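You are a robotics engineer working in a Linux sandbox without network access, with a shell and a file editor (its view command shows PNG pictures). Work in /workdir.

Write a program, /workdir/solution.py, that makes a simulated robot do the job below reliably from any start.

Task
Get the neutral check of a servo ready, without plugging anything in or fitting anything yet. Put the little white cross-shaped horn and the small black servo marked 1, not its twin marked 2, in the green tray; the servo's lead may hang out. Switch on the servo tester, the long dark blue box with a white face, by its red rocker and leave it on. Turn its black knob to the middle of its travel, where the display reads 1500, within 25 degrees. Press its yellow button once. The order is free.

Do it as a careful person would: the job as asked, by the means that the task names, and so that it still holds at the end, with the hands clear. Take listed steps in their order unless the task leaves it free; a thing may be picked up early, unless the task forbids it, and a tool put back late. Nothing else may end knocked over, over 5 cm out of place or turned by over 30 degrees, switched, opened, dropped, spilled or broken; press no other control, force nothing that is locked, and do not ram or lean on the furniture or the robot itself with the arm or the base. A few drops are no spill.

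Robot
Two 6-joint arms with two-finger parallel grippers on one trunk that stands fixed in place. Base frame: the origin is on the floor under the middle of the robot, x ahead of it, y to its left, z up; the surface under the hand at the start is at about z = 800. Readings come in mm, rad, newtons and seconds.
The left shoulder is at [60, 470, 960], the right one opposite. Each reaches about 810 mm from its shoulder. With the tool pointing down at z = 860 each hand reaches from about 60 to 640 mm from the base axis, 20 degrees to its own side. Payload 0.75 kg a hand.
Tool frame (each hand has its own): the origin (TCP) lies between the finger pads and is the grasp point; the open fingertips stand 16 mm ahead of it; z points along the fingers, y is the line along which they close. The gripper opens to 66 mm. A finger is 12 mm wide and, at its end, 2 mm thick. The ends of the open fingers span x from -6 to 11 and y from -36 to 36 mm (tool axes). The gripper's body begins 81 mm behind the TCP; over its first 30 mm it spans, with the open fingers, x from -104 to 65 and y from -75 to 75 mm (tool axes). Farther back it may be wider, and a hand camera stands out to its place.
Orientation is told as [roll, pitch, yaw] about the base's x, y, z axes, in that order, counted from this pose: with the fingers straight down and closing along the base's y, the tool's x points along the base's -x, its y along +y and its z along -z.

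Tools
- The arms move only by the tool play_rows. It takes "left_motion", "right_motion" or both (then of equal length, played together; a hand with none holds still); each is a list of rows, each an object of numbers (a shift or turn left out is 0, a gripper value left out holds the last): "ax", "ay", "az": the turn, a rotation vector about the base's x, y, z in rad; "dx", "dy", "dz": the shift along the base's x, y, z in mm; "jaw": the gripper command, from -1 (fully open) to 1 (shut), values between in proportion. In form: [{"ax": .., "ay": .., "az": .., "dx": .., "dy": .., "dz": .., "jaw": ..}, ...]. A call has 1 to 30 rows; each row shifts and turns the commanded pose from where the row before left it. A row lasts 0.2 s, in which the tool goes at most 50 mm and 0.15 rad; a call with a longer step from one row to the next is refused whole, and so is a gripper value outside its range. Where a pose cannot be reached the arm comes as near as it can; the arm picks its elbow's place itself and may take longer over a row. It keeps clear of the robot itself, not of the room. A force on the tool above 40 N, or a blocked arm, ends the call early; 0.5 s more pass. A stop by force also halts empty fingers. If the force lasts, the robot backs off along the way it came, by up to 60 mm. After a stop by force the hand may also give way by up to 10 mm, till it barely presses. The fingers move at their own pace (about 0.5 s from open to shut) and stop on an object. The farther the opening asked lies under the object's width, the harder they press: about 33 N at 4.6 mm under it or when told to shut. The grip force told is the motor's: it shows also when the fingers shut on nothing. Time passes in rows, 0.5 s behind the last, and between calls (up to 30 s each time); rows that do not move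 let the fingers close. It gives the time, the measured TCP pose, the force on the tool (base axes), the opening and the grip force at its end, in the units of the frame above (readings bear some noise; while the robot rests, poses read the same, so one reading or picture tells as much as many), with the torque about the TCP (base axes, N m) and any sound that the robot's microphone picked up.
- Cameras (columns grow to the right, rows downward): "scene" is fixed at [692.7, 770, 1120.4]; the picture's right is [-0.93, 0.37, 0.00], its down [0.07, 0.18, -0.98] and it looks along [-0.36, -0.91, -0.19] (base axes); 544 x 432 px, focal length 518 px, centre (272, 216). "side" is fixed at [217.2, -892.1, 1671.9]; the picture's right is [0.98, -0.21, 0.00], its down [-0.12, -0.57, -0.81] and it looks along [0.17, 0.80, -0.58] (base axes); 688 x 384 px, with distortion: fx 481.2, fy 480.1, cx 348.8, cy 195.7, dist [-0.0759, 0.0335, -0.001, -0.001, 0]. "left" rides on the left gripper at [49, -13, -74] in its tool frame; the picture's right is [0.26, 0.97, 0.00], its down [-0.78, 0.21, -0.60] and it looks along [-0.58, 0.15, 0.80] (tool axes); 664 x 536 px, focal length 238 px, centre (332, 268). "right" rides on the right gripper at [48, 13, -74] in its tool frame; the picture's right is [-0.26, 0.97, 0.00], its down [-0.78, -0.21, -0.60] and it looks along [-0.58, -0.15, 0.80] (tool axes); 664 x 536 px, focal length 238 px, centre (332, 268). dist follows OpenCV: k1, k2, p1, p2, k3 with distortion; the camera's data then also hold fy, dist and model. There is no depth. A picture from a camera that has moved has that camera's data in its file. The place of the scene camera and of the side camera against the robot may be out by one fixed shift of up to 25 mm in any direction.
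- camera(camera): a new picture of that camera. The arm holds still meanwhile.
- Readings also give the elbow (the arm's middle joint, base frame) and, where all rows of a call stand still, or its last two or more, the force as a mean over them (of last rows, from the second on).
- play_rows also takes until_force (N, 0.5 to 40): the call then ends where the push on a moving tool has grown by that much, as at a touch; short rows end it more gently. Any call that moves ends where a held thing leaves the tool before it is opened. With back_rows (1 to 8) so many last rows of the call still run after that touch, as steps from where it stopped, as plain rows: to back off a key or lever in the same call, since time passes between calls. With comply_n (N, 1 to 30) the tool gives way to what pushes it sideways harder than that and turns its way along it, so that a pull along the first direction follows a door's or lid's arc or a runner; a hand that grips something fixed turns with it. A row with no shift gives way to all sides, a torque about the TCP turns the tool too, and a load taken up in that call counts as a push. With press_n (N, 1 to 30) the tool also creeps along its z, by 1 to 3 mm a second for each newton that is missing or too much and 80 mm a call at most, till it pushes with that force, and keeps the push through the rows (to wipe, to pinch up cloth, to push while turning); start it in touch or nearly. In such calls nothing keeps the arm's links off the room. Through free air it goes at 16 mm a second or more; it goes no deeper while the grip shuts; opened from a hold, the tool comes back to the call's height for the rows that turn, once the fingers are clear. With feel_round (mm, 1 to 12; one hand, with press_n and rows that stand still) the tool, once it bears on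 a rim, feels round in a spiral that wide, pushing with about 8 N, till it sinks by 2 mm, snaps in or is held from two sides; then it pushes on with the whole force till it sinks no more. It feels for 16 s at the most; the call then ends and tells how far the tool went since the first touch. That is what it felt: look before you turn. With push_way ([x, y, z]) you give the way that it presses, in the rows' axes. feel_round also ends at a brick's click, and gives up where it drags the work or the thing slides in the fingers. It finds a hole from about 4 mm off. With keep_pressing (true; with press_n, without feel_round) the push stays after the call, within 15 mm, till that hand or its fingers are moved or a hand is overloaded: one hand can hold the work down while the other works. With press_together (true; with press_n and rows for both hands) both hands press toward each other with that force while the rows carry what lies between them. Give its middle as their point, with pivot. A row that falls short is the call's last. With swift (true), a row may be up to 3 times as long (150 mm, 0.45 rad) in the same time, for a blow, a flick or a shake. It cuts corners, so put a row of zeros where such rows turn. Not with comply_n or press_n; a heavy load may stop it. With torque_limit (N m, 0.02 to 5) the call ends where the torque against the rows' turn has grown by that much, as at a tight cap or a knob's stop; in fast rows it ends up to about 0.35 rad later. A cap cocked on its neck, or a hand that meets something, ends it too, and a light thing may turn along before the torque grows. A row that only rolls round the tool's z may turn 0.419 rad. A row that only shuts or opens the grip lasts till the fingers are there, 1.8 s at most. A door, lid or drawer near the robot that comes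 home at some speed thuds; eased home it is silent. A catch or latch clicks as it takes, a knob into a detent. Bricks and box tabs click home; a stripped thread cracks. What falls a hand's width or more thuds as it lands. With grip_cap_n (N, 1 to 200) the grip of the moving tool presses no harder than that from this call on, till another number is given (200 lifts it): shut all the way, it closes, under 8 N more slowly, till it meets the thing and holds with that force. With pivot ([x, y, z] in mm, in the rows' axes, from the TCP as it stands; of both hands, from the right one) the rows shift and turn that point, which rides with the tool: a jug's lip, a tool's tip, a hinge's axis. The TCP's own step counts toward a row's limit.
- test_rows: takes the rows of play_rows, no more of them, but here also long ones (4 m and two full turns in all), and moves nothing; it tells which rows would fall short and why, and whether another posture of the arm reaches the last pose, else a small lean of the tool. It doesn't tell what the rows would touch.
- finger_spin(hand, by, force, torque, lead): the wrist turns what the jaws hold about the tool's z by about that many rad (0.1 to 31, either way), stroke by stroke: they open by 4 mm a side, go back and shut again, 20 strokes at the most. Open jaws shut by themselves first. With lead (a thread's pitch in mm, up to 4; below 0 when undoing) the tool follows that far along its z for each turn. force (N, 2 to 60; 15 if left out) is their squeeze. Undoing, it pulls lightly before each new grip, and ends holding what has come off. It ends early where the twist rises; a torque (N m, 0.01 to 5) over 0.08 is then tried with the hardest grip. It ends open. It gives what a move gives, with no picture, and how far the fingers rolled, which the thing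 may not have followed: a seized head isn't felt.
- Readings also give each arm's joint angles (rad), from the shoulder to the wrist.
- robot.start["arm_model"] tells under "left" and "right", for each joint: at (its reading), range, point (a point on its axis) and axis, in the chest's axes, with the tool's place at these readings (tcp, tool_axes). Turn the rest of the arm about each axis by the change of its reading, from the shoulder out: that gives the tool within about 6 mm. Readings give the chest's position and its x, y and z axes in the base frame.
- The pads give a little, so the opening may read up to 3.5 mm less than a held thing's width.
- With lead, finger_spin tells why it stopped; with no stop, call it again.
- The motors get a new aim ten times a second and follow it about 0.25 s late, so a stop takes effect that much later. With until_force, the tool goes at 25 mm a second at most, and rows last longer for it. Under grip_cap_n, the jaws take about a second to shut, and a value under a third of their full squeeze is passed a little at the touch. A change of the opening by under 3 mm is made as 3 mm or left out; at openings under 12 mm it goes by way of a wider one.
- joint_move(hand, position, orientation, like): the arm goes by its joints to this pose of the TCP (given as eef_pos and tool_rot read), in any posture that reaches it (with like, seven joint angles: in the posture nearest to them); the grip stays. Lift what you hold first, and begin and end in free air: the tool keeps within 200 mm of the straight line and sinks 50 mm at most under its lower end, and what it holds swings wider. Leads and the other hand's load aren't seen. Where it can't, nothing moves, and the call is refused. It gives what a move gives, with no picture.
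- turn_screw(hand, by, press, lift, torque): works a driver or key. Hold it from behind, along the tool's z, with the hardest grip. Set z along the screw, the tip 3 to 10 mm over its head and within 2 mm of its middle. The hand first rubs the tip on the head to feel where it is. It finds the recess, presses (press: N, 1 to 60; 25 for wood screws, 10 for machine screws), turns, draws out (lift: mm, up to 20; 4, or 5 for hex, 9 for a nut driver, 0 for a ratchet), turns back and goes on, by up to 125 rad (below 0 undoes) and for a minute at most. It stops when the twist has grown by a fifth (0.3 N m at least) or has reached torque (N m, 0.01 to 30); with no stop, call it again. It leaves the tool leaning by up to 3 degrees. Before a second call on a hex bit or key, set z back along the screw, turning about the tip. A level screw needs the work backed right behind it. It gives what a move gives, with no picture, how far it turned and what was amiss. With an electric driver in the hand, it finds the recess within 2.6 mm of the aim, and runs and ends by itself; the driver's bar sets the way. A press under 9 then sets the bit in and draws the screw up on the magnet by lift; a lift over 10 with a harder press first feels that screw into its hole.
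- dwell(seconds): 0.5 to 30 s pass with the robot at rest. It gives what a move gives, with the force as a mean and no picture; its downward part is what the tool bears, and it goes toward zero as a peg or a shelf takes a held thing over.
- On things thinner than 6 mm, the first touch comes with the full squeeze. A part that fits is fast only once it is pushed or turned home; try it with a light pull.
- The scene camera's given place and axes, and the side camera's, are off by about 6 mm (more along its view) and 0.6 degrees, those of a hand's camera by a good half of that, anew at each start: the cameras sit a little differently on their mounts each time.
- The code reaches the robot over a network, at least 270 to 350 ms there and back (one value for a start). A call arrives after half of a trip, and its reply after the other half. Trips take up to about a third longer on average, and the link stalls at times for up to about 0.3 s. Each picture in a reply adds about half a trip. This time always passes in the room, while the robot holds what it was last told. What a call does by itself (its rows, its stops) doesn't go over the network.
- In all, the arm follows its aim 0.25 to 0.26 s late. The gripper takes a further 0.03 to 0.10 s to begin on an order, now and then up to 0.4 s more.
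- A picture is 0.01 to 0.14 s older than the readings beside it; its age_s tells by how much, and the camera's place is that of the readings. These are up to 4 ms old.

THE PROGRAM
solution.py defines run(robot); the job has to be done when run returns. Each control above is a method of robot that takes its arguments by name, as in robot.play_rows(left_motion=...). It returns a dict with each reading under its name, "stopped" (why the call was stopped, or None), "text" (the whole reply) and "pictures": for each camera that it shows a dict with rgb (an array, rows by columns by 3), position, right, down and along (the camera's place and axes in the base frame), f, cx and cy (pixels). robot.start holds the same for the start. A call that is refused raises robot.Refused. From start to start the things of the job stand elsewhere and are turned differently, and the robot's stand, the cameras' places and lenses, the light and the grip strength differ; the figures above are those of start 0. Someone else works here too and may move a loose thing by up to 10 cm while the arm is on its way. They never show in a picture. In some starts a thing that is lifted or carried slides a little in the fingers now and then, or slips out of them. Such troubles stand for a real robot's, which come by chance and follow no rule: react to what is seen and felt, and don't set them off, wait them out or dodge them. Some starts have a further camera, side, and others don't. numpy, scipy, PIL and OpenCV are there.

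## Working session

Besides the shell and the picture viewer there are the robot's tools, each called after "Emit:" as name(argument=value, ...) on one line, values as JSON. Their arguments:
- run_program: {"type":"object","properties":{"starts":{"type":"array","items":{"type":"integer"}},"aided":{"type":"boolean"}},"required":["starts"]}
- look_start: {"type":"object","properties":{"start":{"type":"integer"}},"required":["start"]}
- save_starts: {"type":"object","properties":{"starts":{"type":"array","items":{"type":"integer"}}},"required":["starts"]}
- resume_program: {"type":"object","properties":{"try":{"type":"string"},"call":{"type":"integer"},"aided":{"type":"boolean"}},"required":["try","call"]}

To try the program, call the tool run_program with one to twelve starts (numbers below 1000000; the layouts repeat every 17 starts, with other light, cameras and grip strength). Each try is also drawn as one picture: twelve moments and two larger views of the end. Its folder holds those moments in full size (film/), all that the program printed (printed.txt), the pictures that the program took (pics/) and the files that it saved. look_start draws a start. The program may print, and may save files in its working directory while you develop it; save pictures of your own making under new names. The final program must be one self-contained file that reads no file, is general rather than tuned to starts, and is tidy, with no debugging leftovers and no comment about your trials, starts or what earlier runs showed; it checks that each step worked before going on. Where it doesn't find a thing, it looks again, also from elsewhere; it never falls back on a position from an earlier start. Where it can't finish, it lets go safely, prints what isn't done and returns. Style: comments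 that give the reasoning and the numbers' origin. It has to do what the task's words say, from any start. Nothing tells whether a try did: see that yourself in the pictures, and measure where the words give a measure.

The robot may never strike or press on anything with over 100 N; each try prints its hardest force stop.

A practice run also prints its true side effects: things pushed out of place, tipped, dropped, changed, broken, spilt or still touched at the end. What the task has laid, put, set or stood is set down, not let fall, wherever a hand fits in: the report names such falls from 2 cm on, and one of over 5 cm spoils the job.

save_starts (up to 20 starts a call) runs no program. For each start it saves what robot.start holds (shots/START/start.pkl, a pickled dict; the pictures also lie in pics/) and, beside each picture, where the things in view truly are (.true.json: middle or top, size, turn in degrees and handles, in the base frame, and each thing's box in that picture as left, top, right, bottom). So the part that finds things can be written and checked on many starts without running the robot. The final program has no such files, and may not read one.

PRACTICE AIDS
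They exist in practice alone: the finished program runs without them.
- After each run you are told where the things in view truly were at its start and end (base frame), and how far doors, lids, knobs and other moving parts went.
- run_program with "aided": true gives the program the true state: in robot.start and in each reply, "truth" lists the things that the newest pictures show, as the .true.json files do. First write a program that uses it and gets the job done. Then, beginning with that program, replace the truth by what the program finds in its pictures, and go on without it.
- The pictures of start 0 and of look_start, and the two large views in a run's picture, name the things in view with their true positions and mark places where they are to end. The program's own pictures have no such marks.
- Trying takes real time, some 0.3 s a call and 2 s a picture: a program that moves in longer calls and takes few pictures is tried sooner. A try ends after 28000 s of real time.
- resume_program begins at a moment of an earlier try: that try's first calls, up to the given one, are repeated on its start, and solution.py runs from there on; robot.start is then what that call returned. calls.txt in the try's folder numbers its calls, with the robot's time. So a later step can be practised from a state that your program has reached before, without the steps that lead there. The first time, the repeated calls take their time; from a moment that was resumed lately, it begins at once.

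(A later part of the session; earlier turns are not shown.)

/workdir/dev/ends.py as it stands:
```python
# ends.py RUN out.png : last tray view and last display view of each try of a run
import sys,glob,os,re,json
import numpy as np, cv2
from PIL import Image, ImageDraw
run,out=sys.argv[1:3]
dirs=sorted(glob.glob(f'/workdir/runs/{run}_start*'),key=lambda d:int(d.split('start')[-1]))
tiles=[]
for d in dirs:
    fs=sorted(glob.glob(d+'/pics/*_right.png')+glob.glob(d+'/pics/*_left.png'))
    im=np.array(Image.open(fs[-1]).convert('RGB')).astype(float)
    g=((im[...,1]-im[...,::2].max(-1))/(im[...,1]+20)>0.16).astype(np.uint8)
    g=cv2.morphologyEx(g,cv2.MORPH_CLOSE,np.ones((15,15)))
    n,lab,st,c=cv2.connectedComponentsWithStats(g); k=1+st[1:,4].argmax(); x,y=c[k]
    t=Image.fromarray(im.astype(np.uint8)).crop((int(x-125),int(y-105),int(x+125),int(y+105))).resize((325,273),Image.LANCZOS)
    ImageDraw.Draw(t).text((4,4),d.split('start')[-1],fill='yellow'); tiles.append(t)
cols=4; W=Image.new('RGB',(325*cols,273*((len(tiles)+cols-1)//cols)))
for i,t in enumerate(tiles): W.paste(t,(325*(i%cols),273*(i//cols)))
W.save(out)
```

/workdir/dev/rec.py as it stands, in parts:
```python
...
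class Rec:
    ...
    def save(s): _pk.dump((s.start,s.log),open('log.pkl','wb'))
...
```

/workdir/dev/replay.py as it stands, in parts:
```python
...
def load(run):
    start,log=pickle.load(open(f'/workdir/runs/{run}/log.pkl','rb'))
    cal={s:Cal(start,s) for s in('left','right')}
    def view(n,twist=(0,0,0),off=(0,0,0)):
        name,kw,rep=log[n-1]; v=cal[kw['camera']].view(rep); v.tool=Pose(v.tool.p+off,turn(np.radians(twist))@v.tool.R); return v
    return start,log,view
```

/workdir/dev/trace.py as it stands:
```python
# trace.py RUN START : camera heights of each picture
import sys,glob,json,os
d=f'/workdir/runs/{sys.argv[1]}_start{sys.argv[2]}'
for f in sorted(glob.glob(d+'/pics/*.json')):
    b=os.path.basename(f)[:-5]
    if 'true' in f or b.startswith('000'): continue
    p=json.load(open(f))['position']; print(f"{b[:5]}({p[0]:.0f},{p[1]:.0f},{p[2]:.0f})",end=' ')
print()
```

View /workdir/pics/s111.png

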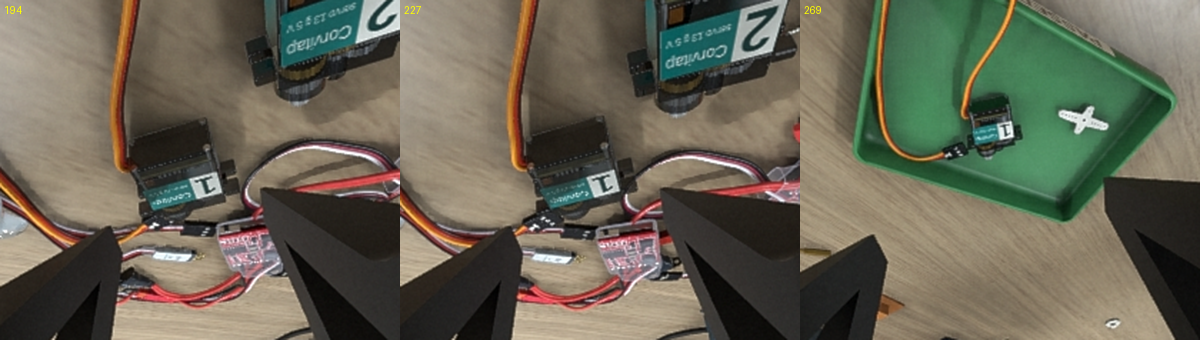

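Emit:
run_program(starts=[112,113,114,115,116,117,118,119])

```text
start 112: the program ran to its end; ended at 359 s after 195 calls; force stops 2, the hardest at 40 N; side effects: none; picture: runs/023_start112/film.png
truly, at the start (base frame, mm): cross servo horn middle [355.0, 317.0, 802.0], turned -111.0 degrees; passed parts tray top [370.0, -15.0, 803.0], turned -72.0 degrees; number one micro servo middle [637.0, -150.0, 806.0], turned -40.0 degrees; passed parts tray middle [370.0, -15.0, 811.0], turned -72.0 degrees; tester power switch middle [684.0, 239.0, 830.0], turned to -0.0 degrees (shut 0.0, open 24.0); pulse knob middle [687.0, 95.0, 833.0], turned to 67.5 degrees (shut 0.0, open 270.0); centre button middle [666.0, 205.0, 830.0], slid to -0.0 (shut 0.0, open 2.0); small nylon gear middle [350.0, 450.0, 804.0], turned -90.0 degrees; battery pack middle [535.0, 350.0, 829.0], turned -80.0 degrees; servo holder middle [535.0, 210.0, 808.0], turned -90.0 degrees; brass standoff middle [497.0, 133.0, 802.0], turned -50.0 degrees; power bank middle [511.0, -113.0, 807.0], turned -84.0 degrees; battery pack middle [508.0, 408.0, 807.0], turned -104.0 degrees; motor wire middle [571.0, -111.0, 803.0]; cable tie middle [516.0, -235.0, 802.0], turned 91.0 degrees; motor wire middle [577.0, -109.0, 804.0]
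truly, at the end (base frame, mm): cross servo horn middle [342.0, 19.0, 806.0], turned -83.0 degrees; passed parts tray top [370.0, -15.0, 803.0], turned -72.0 degrees; number one micro servo middle [382.0, -13.0, 812.0], turned -35.0 degrees; passed parts tray middle [370.0, -15.0, 811.0], turned -72.0 degrees; tester power switch middle [684.0, 239.0, 830.0], turned to 23.6 degrees (shut 0.0, open 24.0); pulse knob middle [687.0, 95.0, 833.0], turned to 133.3 degrees (shut 0.0, open 270.0); centre button middle [666.0, 205.0, 830.0], slid to -0.0 (shut 0.0, open 2.0); small nylon gear middle [350.0, 450.0, 804.0], turned -90.0 degrees; battery pack middle [508.0, 408.0, 807.0], turned -104.0 degrees; splitter board middle [515.0, -375.0, 804.0], turned -102.0 degrees; battery pack middle [535.0, 350.0, 829.0], turned -80.0 degrees; battery pack middle [544.0, 490.0, 807.0], turned -81.0 degrees; cable tie middle [516.0, -235.0, 802.0], turned 91.0 degrees; splitter board middle [590.0, -450.0, 804.0], turned -82.0 degrees; servo holder middle [535.0, 210.0, 808.0], turned -90.0 degrees; servo lead middle [567.0, -213.0, 803.0]
truly, parts that move: tester power switch turns from 0 (shut) to 24 (open) degrees: -0 at the start, -0 to 24 on the way, 23.6 at the end; pulse knob turns from 0 (shut) to 270 (open) degrees: 67.5 at the start, 67.5 to 133.3 on the way, 133.3 at the end; centre button slides from 0 (shut) to 2 (open) mm: -0 at the start, -0 to 2 on the way, -0 at the end; sweep button slides from 0 (shut) to 2 (open) mm: -0 at the start, -0 to -0 on the way, -0 at the end; store button slides from 0 (shut) to 2 (open) mm: -0 at the start, -0 to -0 on the way, -0 at the end; big controller power switch slides from 0 (shut) to 3 (open) mm: 0 at the start, 0 to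 0 on the way, 0 at the end; parts scale tare button slides from 0 (shut) to 2 (open) mm: -0 at the start, -0 to -0 on the way, -0 at the end; number two servo shaft turns from -90 (shut) to 90 (open) degrees: 20 at the start, 20 to 20 on the way, 20 at the end
The neutral check is ready.

start 113: the program ran to its end; ended at 341 s after 185 calls; force stops 0; side effects: none; picture: runs/023_start113/film.png
truly, at the start (base frame, mm): cross servo horn middle [406.0, 276.0, 802.0], turned -150.0 degrees; passed parts tray top [363.0, -27.0, 803.0], turned 19.0 degrees; number one micro servo middle [637.0, -150.0, 806.0], turned -40.0 degrees; passed parts tray middle [363.0, -27.0, 811.0], turned 19.0 degrees; tester power switch middle [684.0, 239.0, 830.0], turned to -0.0 degrees (shut 0.0, open 24.0); pulse knob middle [687.0, 95.0, 833.0], turned to 67.5 degrees (shut 0.0, open 270.0); centre button middle [666.0, 205.0, 830.0], slid to -0.0 (shut 0.0, open 2.0); power bank middle [511.0, -113.0, 807.0], turned -84.0 degrees; cable tie middle [516.0, -235.0, 802.0], turned 91.0 degrees; motor wire middle [571.0, -111.0, 803.0]; motor wire middle [577.0, -109.0, 804.0]; brass standoff middle [497.0, 133.0, 802.0], turned -50.0 degrees; big speed controller middle [585.0, -71.0, 805.0], turned -63.0 degrees; number two micro servo middle [585.0, -152.0, 806.0], turned -39.0 degrees; servo lead middle [567.0, -213.0, 803.0]; servo holder middle [535.0, 210.0, 808.0], turned -90.0 degrees
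truly, at the end (base frame, mm): cross servo horn middle [320.0, -24.0, 806.0], turned 120.0 degrees; passed parts tray top [364.0, -27.0, 803.0], turned 19.0 degrees; number one micro servo middle [390.0, -9.0, 811.0], turned -36.0 degrees; passed parts tray middle [364.0, -27.0, 811.0], turned 19.0 degrees; tester power switch middle [684.0, 239.0, 830.0], turned to 24.0 degrees (shut 0.0, open 24.0); pulse knob middle [687.0, 95.0, 833.0], turned to 132.3 degrees (shut 0.0, open 270.0); centre button middle [666.0, 205.0, 830.0], slid to -0.0 (shut 0.0, open 2.0); small nylon gear middle [350.0, 450.0, 804.0], turned -90.0 degrees; battery pack middle [508.0, 408.0, 807.0], turned -104.0 degrees; splitter board middle [515.0, -375.0, 804.0], turned -102.0 degrees; battery pack middle [535.0, 350.0, 829.0], turned -80.0 degrees; parts scale tare button middle [504.0, 570.0, 819.0], slid to -0.0 (shut 0.0, open 2.0); battery pack middle [544.0, 490.0, 807.0], turned -81.0 degrees; cable tie middle [516.0, -235.0, 802.0], turned 91.0 degrees; splitter board middle [590.0, -450.0, 804.0], turned -82.0 degrees; servo holder middle [535.0, 210.0, 808.0], turned -90.0 degrees
truly, parts that move: tester power switch turns from 0 (shut) to 24 (open) degrees: -0 at the start, -0 to 24 on the way, 24 at the end; pulse knob turns from 0 (shut) to 270 (open) degrees: 67.5 at the start, 67.5 to 132.3 on the way, 132.3 at the end; centre button slides from 0 (shut) to 2 (open) mm: -0 at the start, -0 to 2 on the way, -0 at the end; sweep button slides from 0 (shut) to 2 (open) mm: -0 at the start, -0 to -0 on the way, -0 at the end; store button slides from 0 (shut) to 2 (open) mm: -0 at the start, -0 to -0 on the way, -0 at the end; charge button slides from 0 (shut) to 2 (open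) mm: -0 at the start, -0 to -0 on the way, -0 at the end; big controller power switch slides from 0 (shut) to 3 (open) mm: 0 at the start, 0 to 0 on the way, 0 at the end; parts scale tare button slides from 0 (shut) to 2 (open) mm: -0 at the start, -0 to -0 on the way, -0 at the end
The neutral check is ready.

start 114: the program ran to its end; ended at 378 s after 202 calls; force stops 0; side effects: none; picture: runs/023_start114/film.png
truly, at the start (base frame, mm): cross servo horn middle [298.0, 275.0, 802.0], turned 31.0 degrees; passed parts tray top [298.0, 23.0, 803.0], turned 136.0 degrees; number one micro servo middle [637.0, -150.0, 806.0], turned -40.0 degrees; passed parts tray middle [298.0, 23.0, 811.0], turned 136.0 degrees; tester power switch middle [684.0, 239.0, 830.0], turned to -0.0 degrees (shut 0.0, open 24.0); pulse knob middle [687.0, 95.0, 833.0], turned to 67.5 degrees (shut 0.0, open 270.0); centre button middle [666.0, 205.0, 830.0], slid to -0.0 (shut 0.0, open 2.0); battery pack middle [535.0, 350.0, 829.0], turned -80.0 degrees; small nylon gear middle [350.0, 450.0, 804.0], turned -90.0 degrees; servo holder middle [535.0, 210.0, 808.0], turned -90.0 degrees; battery pack middle [508.0, 408.0, 807.0], turned -104.0 degrees; brass standoff middle [497.0, 133.0, 802.0], turned -50.0 degrees; power bank middle [511.0, -113.0, 807.0], turned -85.0 degrees; battery pack middle [544.0, 489.0, 807.0], turned -81.0 degrees; cable tie middle [516.0, -235.0, 802.0], turned 91.0 degrees; big speed controller middle [585.0, -71.0, 805.0], turned -63.0 degrees
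truly, at the end (base frame, mm): cross servo horn middle [281.0, 66.0, 806.0], turned -43.0 degrees; passed parts tray top [300.0, 23.0, 803.0], turned 136.0 degrees; number one micro servo middle [310.0, 23.0, 810.0], turned -25.0 degrees; passed parts tray middle [300.0, 23.0, 811.0], turned 136.0 degrees; tester power switch middle [684.0, 239.0, 830.0], turned to 23.9 degrees (shut 0.0, open 24.0); pulse knob middle [687.0, 95.0, 833.0], turned to 135.0 degrees (shut 0.0, open 270.0); centre button middle [666.0, 205.0, 830.0], slid to -0.0 (shut 0.0, open 2.0); small nylon gear middle [350.0, 450.0, 804.0], turned -90.0 degrees; battery pack middle [508.0, 408.0, 807.0], turned -104.0 degrees; splitter board middle [515.0, -375.0, 804.0], turned -102.0 degrees; battery pack middle [535.0, 350.0, 829.0], turned -80.0 degrees; parts scale tare button middle [504.0, 570.0, 819.0], slid to -0.0 (shut 0.0, open 2.0); cable tie middle [516.0, -235.0, 802.0], turned 91.0 degrees; battery pack middle [544.0, 489.0, 807.0], turned -81.0 degrees; splitter board middle [590.0, -450.0, 804.0], turned -82.0 degrees; servo holder middle [535.0, 210.0, 808.0], turned -90.0 degrees
truly, parts that move: tester power switch turns from 0 (shut) to 24 (open) degrees: -0 at the start, -0 to 24 on the way, 23.9 at the end; pulse knob turns from 0 (shut) to 270 (open) degrees: 67.5 at the start, 67.5 to 135 on the way, 135 at the end; centre button slides from 0 (shut) to 2 (open) mm: -0 at the start, -0 to 2 on the way, -0 at the end; store button slides from 0 (shut) to 2 (open) mm: -0 at the start, -0 to -0 on the way, -0 at the end; sweep button slides from 0 (shut) to 2 (open) mm: -0 at the start, -0 to -0 on the way, -0 at the end; charge button slides from 0 (shut) to 2 (open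) mm: -0 at the start, -0 to -0 on the way, -0 at the end; big controller power switch slides from 0 (shut) to 3 (open) mm: 0 at the start, 0 to 0 on the way, 0 at the end; parts scale tare button slides from 0 (shut) to 2 (open) mm: -0 at the start, -0 to -0 on the way, -0 at the end
The neutral check is ready.

start 115: the program ran to its end; ended at 370 s after 207 calls; force stops 0; side effects: none; picture: runs/023_start115/film.png
truly, at the start (base frame, mm): cross servo horn middle [264.0, 217.0, 802.0], turned 163.0 degrees; passed parts tray top [281.0, 91.0, 803.0], turned -48.0 degrees; number one micro servo middle [637.0, -150.0, 806.0], turned -40.0 degrees; passed parts tray middle [281.0, 91.0, 811.0], turned -48.0 degrees; tester power switch middle [684.0, 239.0, 830.0], turned to -0.0 degrees (shut 0.0, open 24.0); pulse knob middle [687.0, 95.0, 833.0], turned to 67.5 degrees (shut 0.0, open 270.0); centre button middle [666.0, 205.0, 830.0], slid to -0.0 (shut 0.0, open 2.0); brass standoff middle [497.0, 133.0, 802.0], turned -50.0 degrees; battery pack middle [535.0, 350.0, 829.0], turned -80.0 degrees; servo holder middle [535.0, 210.0, 808.0], turned -90.0 degrees; power bank middle [511.0, -113.0, 807.0], turned -85.0 degrees; small nylon gear middle [350.0, 450.0, 804.0], turned -90.0 degrees; battery pack middle [508.0, 408.0, 807.0], turned -104.0 degrees; cable tie middle [516.0, -235.0, 802.0], turned 91.0 degrees; motor wire middle [571.0, -111.0, 803.0]; motor wire middle [577.0, -109.0, 804.0]
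truly, at the end (base frame, mm): cross servo horn middle [275.0, 58.0, 806.0], turned 114.0 degrees; passed parts tray top [299.0, 18.0, 803.0], turned -38.0 degrees; number one micro servo middle [305.0, 16.0, 811.0], turned -23.0 degrees; passed parts tray middle [299.0, 18.0, 811.0], turned -38.0 degrees; tester power switch middle [684.0, 239.0, 830.0], turned to 23.9 degrees (shut 0.0, open 24.0); pulse knob middle [687.0, 95.0, 833.0], turned to 134.7 degrees (shut 0.0, open 270.0); centre button middle [666.0, 205.0, 830.0], slid to -0.0 (shut 0.0, open 2.0); small nylon gear middle [350.0, 450.0, 804.0], turned -90.0 degrees; battery pack middle [508.0, 408.0, 807.0], turned -104.0 degrees; splitter board middle [515.0, -375.0, 804.0], turned -102.0 degrees; battery pack middle [535.0, 350.0, 829.0], turned -80.0 degrees; battery pack middle [544.0, 489.0, 807.0], turned -81.0 degrees; cable tie middle [516.0, -235.0, 802.0], turned 91.0 degrees; splitter board middle [590.0, -450.0, 804.0], turned -82.0 degrees; servo holder middle [535.0, 210.0, 808.0], turned -90.0 degrees; store button middle [634.0, 407.0, 828.0], slid to -0.0 (shut 0.0, open 2.0)
truly, parts that move: tester power switch turns from 0 (shut) to 24 (open) degrees: -0 at the start, -0 to 24 on the way, 23.9 at the end; pulse knob turns from 0 (shut) to 270 (open) degrees: 67.5 at the start, 67.5 to 134.7 on the way, 134.7 at the end; centre button slides from 0 (shut) to 2 (open) mm: -0 at the start, -0 to 2 on the way, -0 at the end; sweep button slides from 0 (shut) to 2 (open) mm: -0 at the start, -0 to -0 on the way, -0 at the end; store button slides from 0 (shut) to 2 (open) mm: -0 at the start, -0 to -0 on the way, -0 at the end; big controller power switch slides from 0 (shut) to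 3 (open) mm: 0 at the start, 0 to 0 on the way, 0 at the end; number two servo shaft turns from -90 (shut) to 90 (open) degrees: 20 at the start, 20 to 20 on the way, 20 at the end
The neutral check is ready.

start 116: the program ran to its end; ended at 399 s after 209 calls; force stops 2, the hardest at 40 N; side effects: none; picture: runs/023_start116/film.png
truly, at the start (base frame, mm): cross servo horn middle [285.0, 216.0, 802.0], turned 144.0 degrees; passed parts tray top [323.0, 68.0, 803.0], turned -30.0 degrees; number one micro servo middle [637.0, -150.0, 806.0], turned -40.0 degrees; passed parts tray middle [323.0, 68.0, 811.0], turned -30.0 degrees; tester power switch middle [684.0, 239.0, 830.0], turned to -0.0 degrees (shut 0.0, open 24.0); pulse knob middle [687.0, 95.0, 833.0], turned to 67.5 degrees (shut 0.0, open 270.0); centre button middle [666.0, 205.0, 830.0], slid to -0.0 (shut 0.0, open 2.0); brass standoff middle [497.0, 133.0, 802.0], turned -50.0 degrees; servo holder middle [535.0, 210.0, 808.0], turned -90.0 degrees; battery pack middle [535.0, 350.0, 829.0], turned -80.0 degrees; small nylon gear middle [350.0, 450.0, 804.0], turned -90.0 degrees; power bank middle [511.0, -113.0, 807.0], turned -85.0 degrees; battery pack middle [508.0, 408.0, 807.0], turned -104.0 degrees; motor wire middle [571.0, -111.0, 803.0]; big speed controller middle [585.0, -71.0, 805.0], turned -63.0 degrees; motor wire middle [577.0, -109.0, 804.0]
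truly, at the end (base frame, mm): cross servo horn middle [296.0, 106.0, 806.0], turned 126.0 degrees; passed parts tray top [324.0, 69.0, 803.0], turned -30.0 degrees; number one micro servo middle [333.0, 71.0, 811.0], turned -24.0 degrees; passed parts tray middle [324.0, 69.0, 811.0], turned -30.0 degrees; tester power switch middle [684.0, 239.0, 830.0], turned to 24.0 degrees (shut 0.0, open 24.0); pulse knob middle [687.0, 95.0, 833.0], turned to 132.8 degrees (shut 0.0, open 270.0); centre button middle [666.0, 205.0, 830.0], slid to -0.0 (shut 0.0, open 2.0); small nylon gear middle [350.0, 450.0, 804.0], turned -90.0 degrees; battery pack middle [508.0, 408.0, 807.0], turned -104.0 degrees; splitter board middle [515.0, -375.0, 804.0], turned -102.0 degrees; battery pack middle [535.0, 350.0, 829.0], turned -80.0 degrees; parts scale tare button middle [504.0, 570.0, 819.0], slid to -0.0 (shut 0.0, open 2.0); battery pack middle [544.0, 489.0, 807.0], turned -81.0 degrees; cable tie middle [516.0, -235.0, 802.0], turned 91.0 degrees; splitter board middle [590.0, -450.0, 804.0], turned -82.0 degrees; servo holder middle [535.0, 210.0, 808.0], turned -90.0 degrees
truly, parts that move: tester power switch turns from 0 (shut) to 24 (open) degrees: -0 at the start, -0 to 24 on the way, 24 at the end; pulse knob turns from 0 (shut) to 270 (open) degrees: 67.5 at the start, 67.5 to 132.8 on the way, 132.8 at the end; centre button slides from 0 (shut) to 2 (open) mm: -0 at the start, -0 to 2 on the way, -0 at the end; sweep button slides from 0 (shut) to 2 (open) mm: -0 at the start, -0 to -0 on the way, -0 at the end; store button slides from 0 (shut) to 2 (open) mm: -0 at the start, -0 to -0 on the way, -0 at the end; charge button slides from 0 (shut) to 2 (open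) mm: -0 at the start, -0 to -0 on the way, -0 at the end; big controller power switch slides from 0 (shut) to 3 (open) mm: 0 at the start, 0 to 0 on the way, 0 at the end; parts scale tare button slides from 0 (shut) to 2 (open) mm: -0 at the start, -0 to -0 on the way, -0 at the end
The neutral check is ready.

start 117: the program ran to its end; ended at 369 s after 204 calls; force stops 1, the hardest at 40 N; side effects: none; picture: runs/023_start117/film.png
truly, at the start (base frame, mm): cross servo horn middle [415.0, 64.0, 802.0], turned -104.0 degrees; passed parts tray top [302.0, 25.0, 803.0], turned -129.0 degrees; number one micro servo middle [637.0, -150.0, 806.0], turned -40.0 degrees; passed parts tray middle [302.0, 25.0, 811.0], turned -129.0 degrees; tester power switch middle [684.0, 239.0, 830.0], turned to -0.0 degrees (shut 0.0, open 24.0); pulse knob middle [687.0, 95.0, 833.0], turned to 67.5 degrees (shut 0.0, open 270.0); centre button middle [666.0, 205.0, 830.0], slid to -0.0 (shut 0.0, open 2.0); brass standoff middle [497.0, 133.0, 802.0], turned -50.0 degrees; servo holder middle [535.0, 210.0, 808.0], turned -90.0 degrees; battery pack middle [535.0, 350.0, 829.0], turned -80.0 degrees; power bank middle [511.0, -113.0, 807.0], turned -85.0 degrees; small nylon gear middle [350.0, 450.0, 804.0], turned -90.0 degrees; battery pack middle [508.0, 408.0, 807.0], turned -104.0 degrees; cable tie middle [516.0, -235.0, 802.0], turned 91.0 degrees; motor wire middle [571.0, -111.0, 803.0]; motor wire middle [577.0, -109.0, 804.0]
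truly, at the end (base frame, mm): cross servo horn middle [316.0, 68.0, 806.0], turned -56.0 degrees; passed parts tray top [302.0, 25.0, 803.0], turned -129.0 degrees; number one micro servo middle [289.0, 23.0, 810.0], turned -25.0 degrees; passed parts tray middle [302.0, 25.0, 811.0], turned -129.0 degrees; tester power switch middle [684.0, 239.0, 830.0], turned to 23.8 degrees (shut 0.0, open 24.0); pulse knob middle [687.0, 95.0, 833.0], turned to 135.8 degrees (shut 0.0, open 270.0); centre button middle [666.0, 205.0, 830.0], slid to -0.0 (shut 0.0, open 2.0); small nylon gear middle [350.0, 450.0, 804.0], turned -90.0 degrees; battery pack middle [508.0, 408.0, 807.0], turned -104.0 degrees; splitter board middle [515.0, -375.0, 804.0], turned -102.0 degrees; battery pack middle [535.0, 350.0, 829.0], turned -80.0 degrees; wire offcut middle [500.0, -561.0, 801.0], turned -80.0 degrees; parts scale tare button middle [504.0, 570.0, 819.0], slid to -0.0 (shut 0.0, open 2.0); cable tie middle [516.0, -235.0, 802.0], turned 91.0 degrees; battery pack middle [544.0, 489.0, 807.0], turned -81.0 degrees; splitter board middle [590.0, -450.0, 804.0], turned -82.0 degrees
truly, parts that move: tester power switch turns from 0 (shut) to 24 (open) degrees: -0 at the start, -0 to 24 on the way, 23.8 at the end; pulse knob turns from 0 (shut) to 270 (open) degrees: 67.5 at the start, 67.5 to 135.8 on the way, 135.8 at the end; centre button slides from 0 (shut) to 2 (open) mm: -0 at the start, -0 to 2 on the way, -0 at the end; sweep button slides from 0 (shut) to 2 (open) mm: -0 at the start, -0 to -0 on the way, -0 at the end; store button slides from 0 (shut) to 2 (open) mm: -0 at the start, -0 to -0 on the way, -0 at the end; charge button slides from 0 (shut) to 2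 (open) mm: -0 at the start, -0 to -0 on the way, -0 at the end; big controller power switch slides from 0 (shut) to 3 (open) mm: 0 at the start, 0 to 0 on the way, 0 at the end; parts scale tare button slides from 0 (shut) to 2 (open) mm: -0 at the start, -0 to -0 on the way, -0 at the end
The neutral check is ready.

start 118: the program ran to its end; ended at 355 s after 188 calls; force stops 1, the hardest at 40 N; side effects: none; picture: runs/023_start118/film.png
truly, at the start (base frame, mm): cross servo horn middle [300.0, 238.0, 802.0], turned 154.0 degrees; passed parts tray top [374.0, 64.0, 803.0], turned 133.0 degrees; number one micro servo middle [637.0, -150.0, 806.0], turned -40.0 degrees; passed parts tray middle [374.0, 64.0, 811.0], turned 133.0 degrees; tester power switch middle [684.0, 239.0, 830.0], turned to -0.0 degrees (shut 0.0, open 24.0); pulse knob middle [687.0, 95.0, 833.0], turned to 67.5 degrees (shut 0.0, open 270.0); centre button middle [666.0, 205.0, 830.0], slid to -0.0 (shut 0.0, open 2.0); power bank middle [511.0, -113.0, 807.0], turned -84.0 degrees; brass standoff middle [497.0, 133.0, 802.0], turned -50.0 degrees; motor wire middle [571.0, -111.0, 803.0]; cable tie middle [516.0, -235.0, 802.0], turned 91.0 degrees; motor wire middle [577.0, -109.0, 804.0]; big speed controller middle [585.0, -71.0, 805.0], turned -63.0 degrees; number two micro servo middle [585.0, -152.0, 806.0], turned -39.0 degrees; servo lead middle [567.0, -213.0, 803.0]; battery lead middle [624.0, -73.0, 802.0]
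truly, at the end (base frame, mm): cross servo horn middle [362.0, 108.0, 806.0], turned 129.0 degrees; passed parts tray top [377.0, 63.0, 803.0], turned 133.0 degrees; number one micro servo middle [387.0, 59.0, 811.0], turned -31.0 degrees; passed parts tray middle [377.0, 63.0, 811.0], turned 133.0 degrees; tester power switch middle [684.0, 239.0, 830.0], turned to 24.0 degrees (shut 0.0, open 24.0); pulse knob middle [687.0, 95.0, 833.0], turned to 134.1 degrees (shut 0.0, open 270.0); centre button middle [666.0, 205.0, 830.0], slid to -0.0 (shut 0.0, open 2.0); small nylon gear middle [350.0, 450.0, 804.0], turned -90.0 degrees; battery pack middle [508.0, 408.0, 807.0], turned -104.0 degrees; splitter board middle [515.0, -375.0, 804.0], turned -102.0 degrees; battery pack middle [535.0, 350.0, 829.0], turned -80.0 degrees; battery pack middle [544.0, 490.0, 807.0], turned -81.0 degrees; cable tie middle [516.0, -235.0, 802.0], turned 91.0 degrees; splitter board middle [590.0, -450.0, 804.0], turned -82.0 degrees; servo holder middle [535.0, 210.0, 808.0], turned -90.0 degrees; servo lead middle [567.0, -213.0, 803.0]
truly, parts that move: tester power switch turns from 0 (shut) to 24 (open) degrees: -0 at the start, -0 to 24 on the way, 24 at the end; pulse knob turns from 0 (shut) to 270 (open) degrees: 67.5 at the start, 67.5 to 134.1 on the way, 134.1 at the end; centre button slides from 0 (shut) to 2 (open) mm: -0 at the start, -0 to 2 on the way, -0 at the end; sweep button slides from 0 (shut) to 2 (open) mm: -0 at the start, -0 to -0 on the way, -0 at the end; big controller power switch slides from 0 (shut) to 3 (open) mm: 0 at the start, 0 to 0 on the way, 0 at the end; number two servo shaft turns from -90 (shut) to 90 (open) degrees: 20 at the start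, 20 to 20 on the way, 20 at the end
The neutral check is ready.

start 119: the program ran to its end; ended at 369 s after 192 calls; force stops 0; side effects: none; picture: runs/023_start119/film.png
truly, at the start (base frame, mm): cross servo horn middle [388.0, 211.0, 802.0], turned 4.0 degrees; passed parts tray top [345.0, -86.0, 803.0], turned -139.0 degrees; number one micro servo middle [637.0, -150.0, 806.0], turned -40.0 degrees; passed parts tray middle [345.0, -86.0, 811.0], turned -139.0 degrees; tester power switch middle [684.0, 239.0, 830.0], turned to -0.0 degrees (shut 0.0, open 24.0); pulse knob middle [687.0, 95.0, 833.0], turned to 67.5 degrees (shut 0.0, open 270.0); brass standoff middle [497.0, 133.0, 802.0], turned -50.0 degrees; power bank middle [511.0, -113.0, 807.0], turned -84.0 degrees; servo holder middle [535.0, 210.0, 808.0], turned -90.0 degrees; cable tie middle [516.0, -235.0, 802.0], turned 91.0 degrees; battery pack middle [535.0, 350.0, 829.0], turned -80.0 degrees; motor wire middle [571.0, -111.0, 803.0]; motor wire middle [577.0, -109.0, 804.0]; big speed controller middle [585.0, -71.0, 805.0], turned -63.0 degrees; small nylon gear middle [350.0, 450.0, 804.0], turned -90.0 degrees; number two micro servo middle [585.0, -152.0, 806.0], turned -39.0 degrees
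truly, at the end (base frame, mm): cross servo horn middle [368.0, -42.0, 806.0], turned -65.0 degrees; passed parts tray top [348.0, -84.0, 803.0], turned -140.0 degrees; number one micro servo middle [346.0, -76.0, 811.0], turned -41.0 degrees; passed parts tray middle [348.0, -84.0, 811.0], turned -140.0 degrees; tester power switch middle [684.0, 239.0, 830.0], turned to 24.0 degrees (shut 0.0, open 24.0); pulse knob middle [687.0, 95.0, 833.0], turned to 133.3 degrees (shut 0.0, open 270.0); small nylon gear middle [350.0, 450.0, 804.0], turned -90.0 degrees; battery pack middle [508.0, 408.0, 807.0], turned -104.0 degrees; splitter board middle [515.0, -375.0, 804.0], turned -102.0 degrees; battery pack middle [535.0, 350.0, 829.0], turned -80.0 degrees; battery pack middle [544.0, 490.0, 807.0], turned -81.0 degrees; cable tie middle [516.0, -235.0, 802.0], turned 91.0 degrees; servo lead middle [343.0, -119.0, 817.0]; splitter board middle [590.0, -450.0, 804.0], turned -82.0 degrees; servo holder middle [535.0, 210.0, 808.0], turned -90.0 degrees; servo lead middle [567.0, -213.0, 803.0]
truly, parts that move: tester power switch turns from 0 (shut) to 24 (open) degrees: -0 at the start, -0 to 24 on the way, 24 at the end; pulse knob turns from 0 (shut) to 270 (open) degrees: 67.5 at the start, 67.5 to 133.3 on the way, 133.3 at the end; sweep button slides from 0 (shut) to 2 (open) mm: -0 at the start, -0 to -0 on the way, -0 at the end; centre button slides from 0 (shut) to 2 (open) mm: -0 at the start, -0 to 2 on the way, -0 at the end; big controller power switch slides from 0 (shut) to 3 (open) mm: 0 at the start, 0 to 0 on the way, 0 at the end; store button slides from 0 (shut) to 2 (open) mm: -0 at the start, -0 to -0 on the way, -0 at the end; number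 two servo shaft turns from -90 (shut) to 90 (open) degrees: 20 at the start, 20 to 20 on the way, 20 at the end
The neutral check is ready.
```

```bash
cd /workdir && cmp solution.py old/final_b.py && cmp solution.py runs/023_start119/solution.py && echo "same file" && python3 dev/ends.py '02[23]' pics/ends_final.png && python3 - <<'EOF'
import glob,json,sys,os,numpy as np
from PIL import Image
sys.path.insert(0,'.')
import solution as S
Image.open('pics/ends_final.png').resize((1040,1092),Image.LANCZOS).save('pics/ends_final.png')
for d in sorted(glob.glob('runs/02[23]_start*'),key=lambda d:int(d.split('start')[-1])):
    s=int(d.split('start')[-1]); dy={2:50,8:50,6:-50}.get(s%17,0); ev=[]
    for f in sorted(glob.glob(d+'/pics/*.json')):
        b=os.path.basename(f)
        if 'true' in b or b.startswith('000'): continue
        x,y,z=json.load(open(f))['position']; y-=dy
        if 'left' in b and x>560 and z<942: ev.append('R' if y>241 else 'B' if y>180 else 'K')
        elif 'left' in b and x<480 and z<912 and not (ev and ev[-1]=='t'): ev.append('h')
        elif 'right' in b and x>540 and z<945: ev.append('s')
    e=''.join(ev)
    print(s,'rocker',e.count('R')/2,'knob',e.count('K')/2,'button',e.count('B')/2,'horn lows',e.count('h'),'servo picks',round(e.count('s')/3,1))
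EOF
python3 dev/trace.py 023 115 | tr ' ' '\n' | sed -n '17,30p' | tr '\n' ' '
```

```text
same file
103 rocker 1.0 knob 2.0 button 1.0 horn lows 1 servo picks 1.0
104 rocker 1.0 knob 2.0 button 1.0 horn lows 1 servo picks 1.0
105 rocker 1.0 knob 2.0 button 1.0 horn lows 1 servo picks 1.0
106 rocker 1.0 knob 2.0 button 1.0 horn lows 1 servo picks 1.0
107 rocker 1.0 knob 2.0 button 1.0 horn lows 1 servo picks 1.0
108 rocker 1.0 knob 4.0 button 1.0 horn lows 1 servo picks 1.0
109 rocker 1.0 knob 2.0 button 1.0 horn lows 1 servo picks 1.0
110 rocker 1.0 knob 2.0 button 1.0 horn lows 1 servo picks 1.0
111 rocker 1.0 knob 2.0 button 1.0 horn lows 1 servo picks 2.0
112 rocker 1.0 knob 2.0 button 1.0 horn lows 1 servo picks 1.0
113 rocker 1.0 knob 2.0 button 1.0 horn lows 1 servo picks 1.0
114 rocker 1.0 knob 2.0 button 1.0 horn lows 1 servo picks 1.0
115 rocker 1.0 knob 2.0 button 1.0 horn lows 1 servo picks 1.0
116 rocker 1.0 knob 2.0 button 2.5 horn lows 2 servo picks 1.0
117 rocker 1.0 knob 2.0 button 1.0 horn lows 1 servo picks 1.0
118 rocker 1.0 knob 2.0 button 1.0 horn lows 1 servo picks 1.0
119 rocker 1.0 knob 2.0 button 1.0 horn lows 1 servo picks 1.0
120_l(214,193,1072) 123_l(230,188,992) 126_l(196,295,1029) 131_l(228,225,969) 134_l(223,219,929) 137_l(221,221,908) 152_l(240,175,933) 156_l(224,220,1074) 159_l(264,103,993) 162_l(248,96,932) 174_l(241,141,1073) 176_l(264,109,992) 186_r(242,-105,1070) 188_r(264,-75,992) 
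```

View /workdir/pics/ends_final.png

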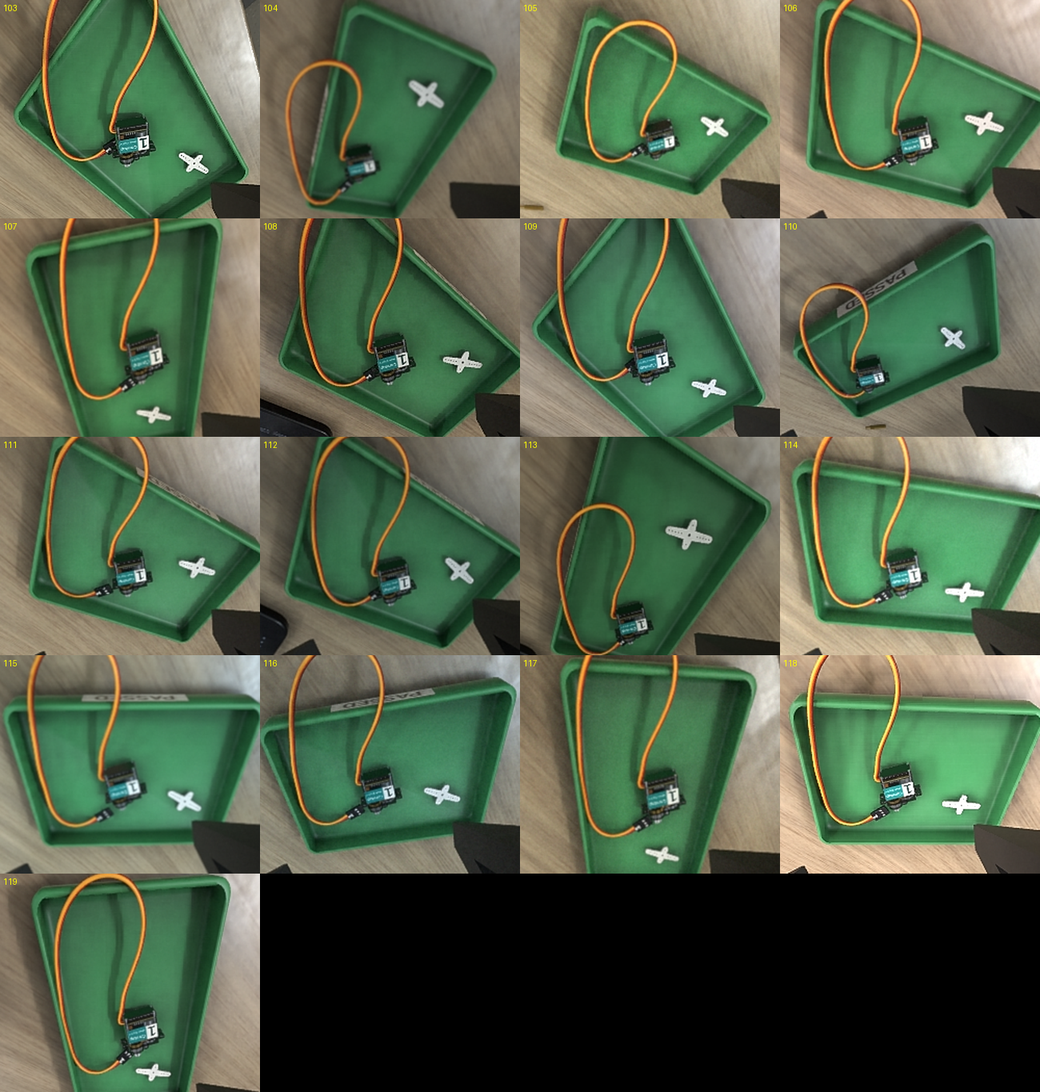

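```bash
cd /workdir && python3 dev/trace.py 023 116; python3 - <<'EOF'
import glob,json,os
from PIL import Image, ImageDraw
tiles=[]
d='runs/023_start116'
for f in sorted(glob.glob(d+'/pics/*_left.json')):
    x,y,z=json.load(open(f))['position']; n=int(os.path.basename(f)[:3])
    if n and 560<x<582 and y>180 and z<965:
        t=Image.open(f[:-5]+'.png').convert('RGB').crop((242,110,422,250)).rotate(180).resize((180,140)); ImageDraw.Draw(t).text((2,2),f'116/{n}',fill='red'); tiles.append(t)
W=Image.new('RGB',(1260,140+254))
for i,t in enumerate(tiles[:7]): W.paste(t,(180*i,0))
for i,n in enumerate((126,131,134,137)):
    t=Image.open(f'runs/023_start115/pics/{n:03d}_left.png').convert('RGB').resize((315,254)); ImageDraw.Draw(t).text((2,2),f'115/{n}',fill='yellow'); W.paste(t,(315*i,140))
W.save('pics/chk.png'); print(len(tiles))
EOF
```

```text
014_l(538,249,1011) 016_l(581,239,943) 020_l(611,258,916) 025_l(611,257,891) 037_l(581,237,942) 039_l(580,238,940) 046_l(597,105,900) 052_l(602,107,869) 073_l(585,242,942) 080_l(597,112,900) 086_l(602,113,872) 105_l(585,240,943) 107_l(581,238,944) 111_l(590,227,918) 117_l(590,228,892) 127_l(581,237,941) 132_l(254,173,1058) 135_l(285,160,982) 138_l(208,311,1014) 143_l(242,242,959) 146_l(250,241,922) 149_l(247,238,905) 163_l(262,140,925) 168_l(266,141,894) 174_l(253,184,1061) 176_l(275,154,981) 185_r(270,-42,1072) 188_r(281,-18,992) 193_r(527,-219,985) 198_r(574,-206,936) 201_r(570,-203,896) 204_r(571,-204,875) 221_r(288,-6,961) 223_r(285,-6,894) 237_r(267,-59,1070) 239_r(283,-21,992) 242_r(267,-58,1070) 244_r(285,-21,990) 
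5
```

View /workdir/pics/chk.png

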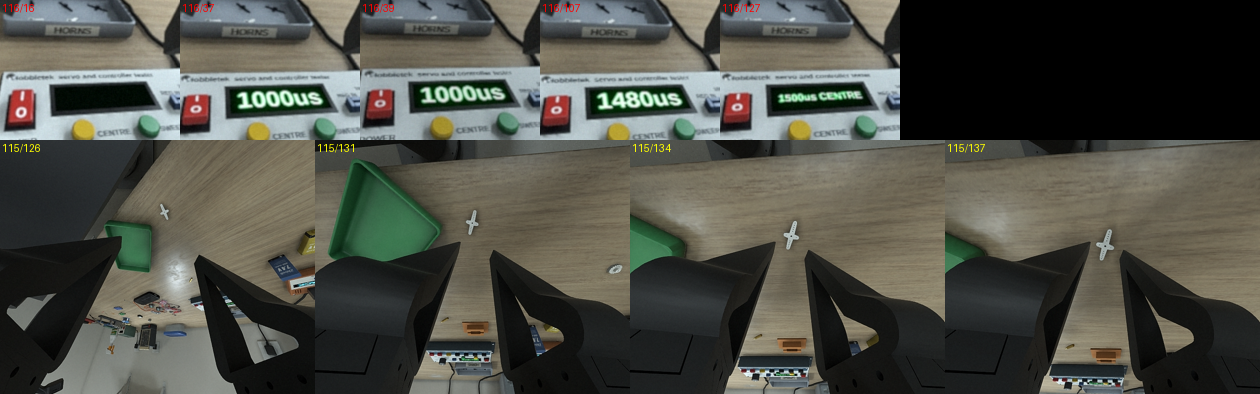

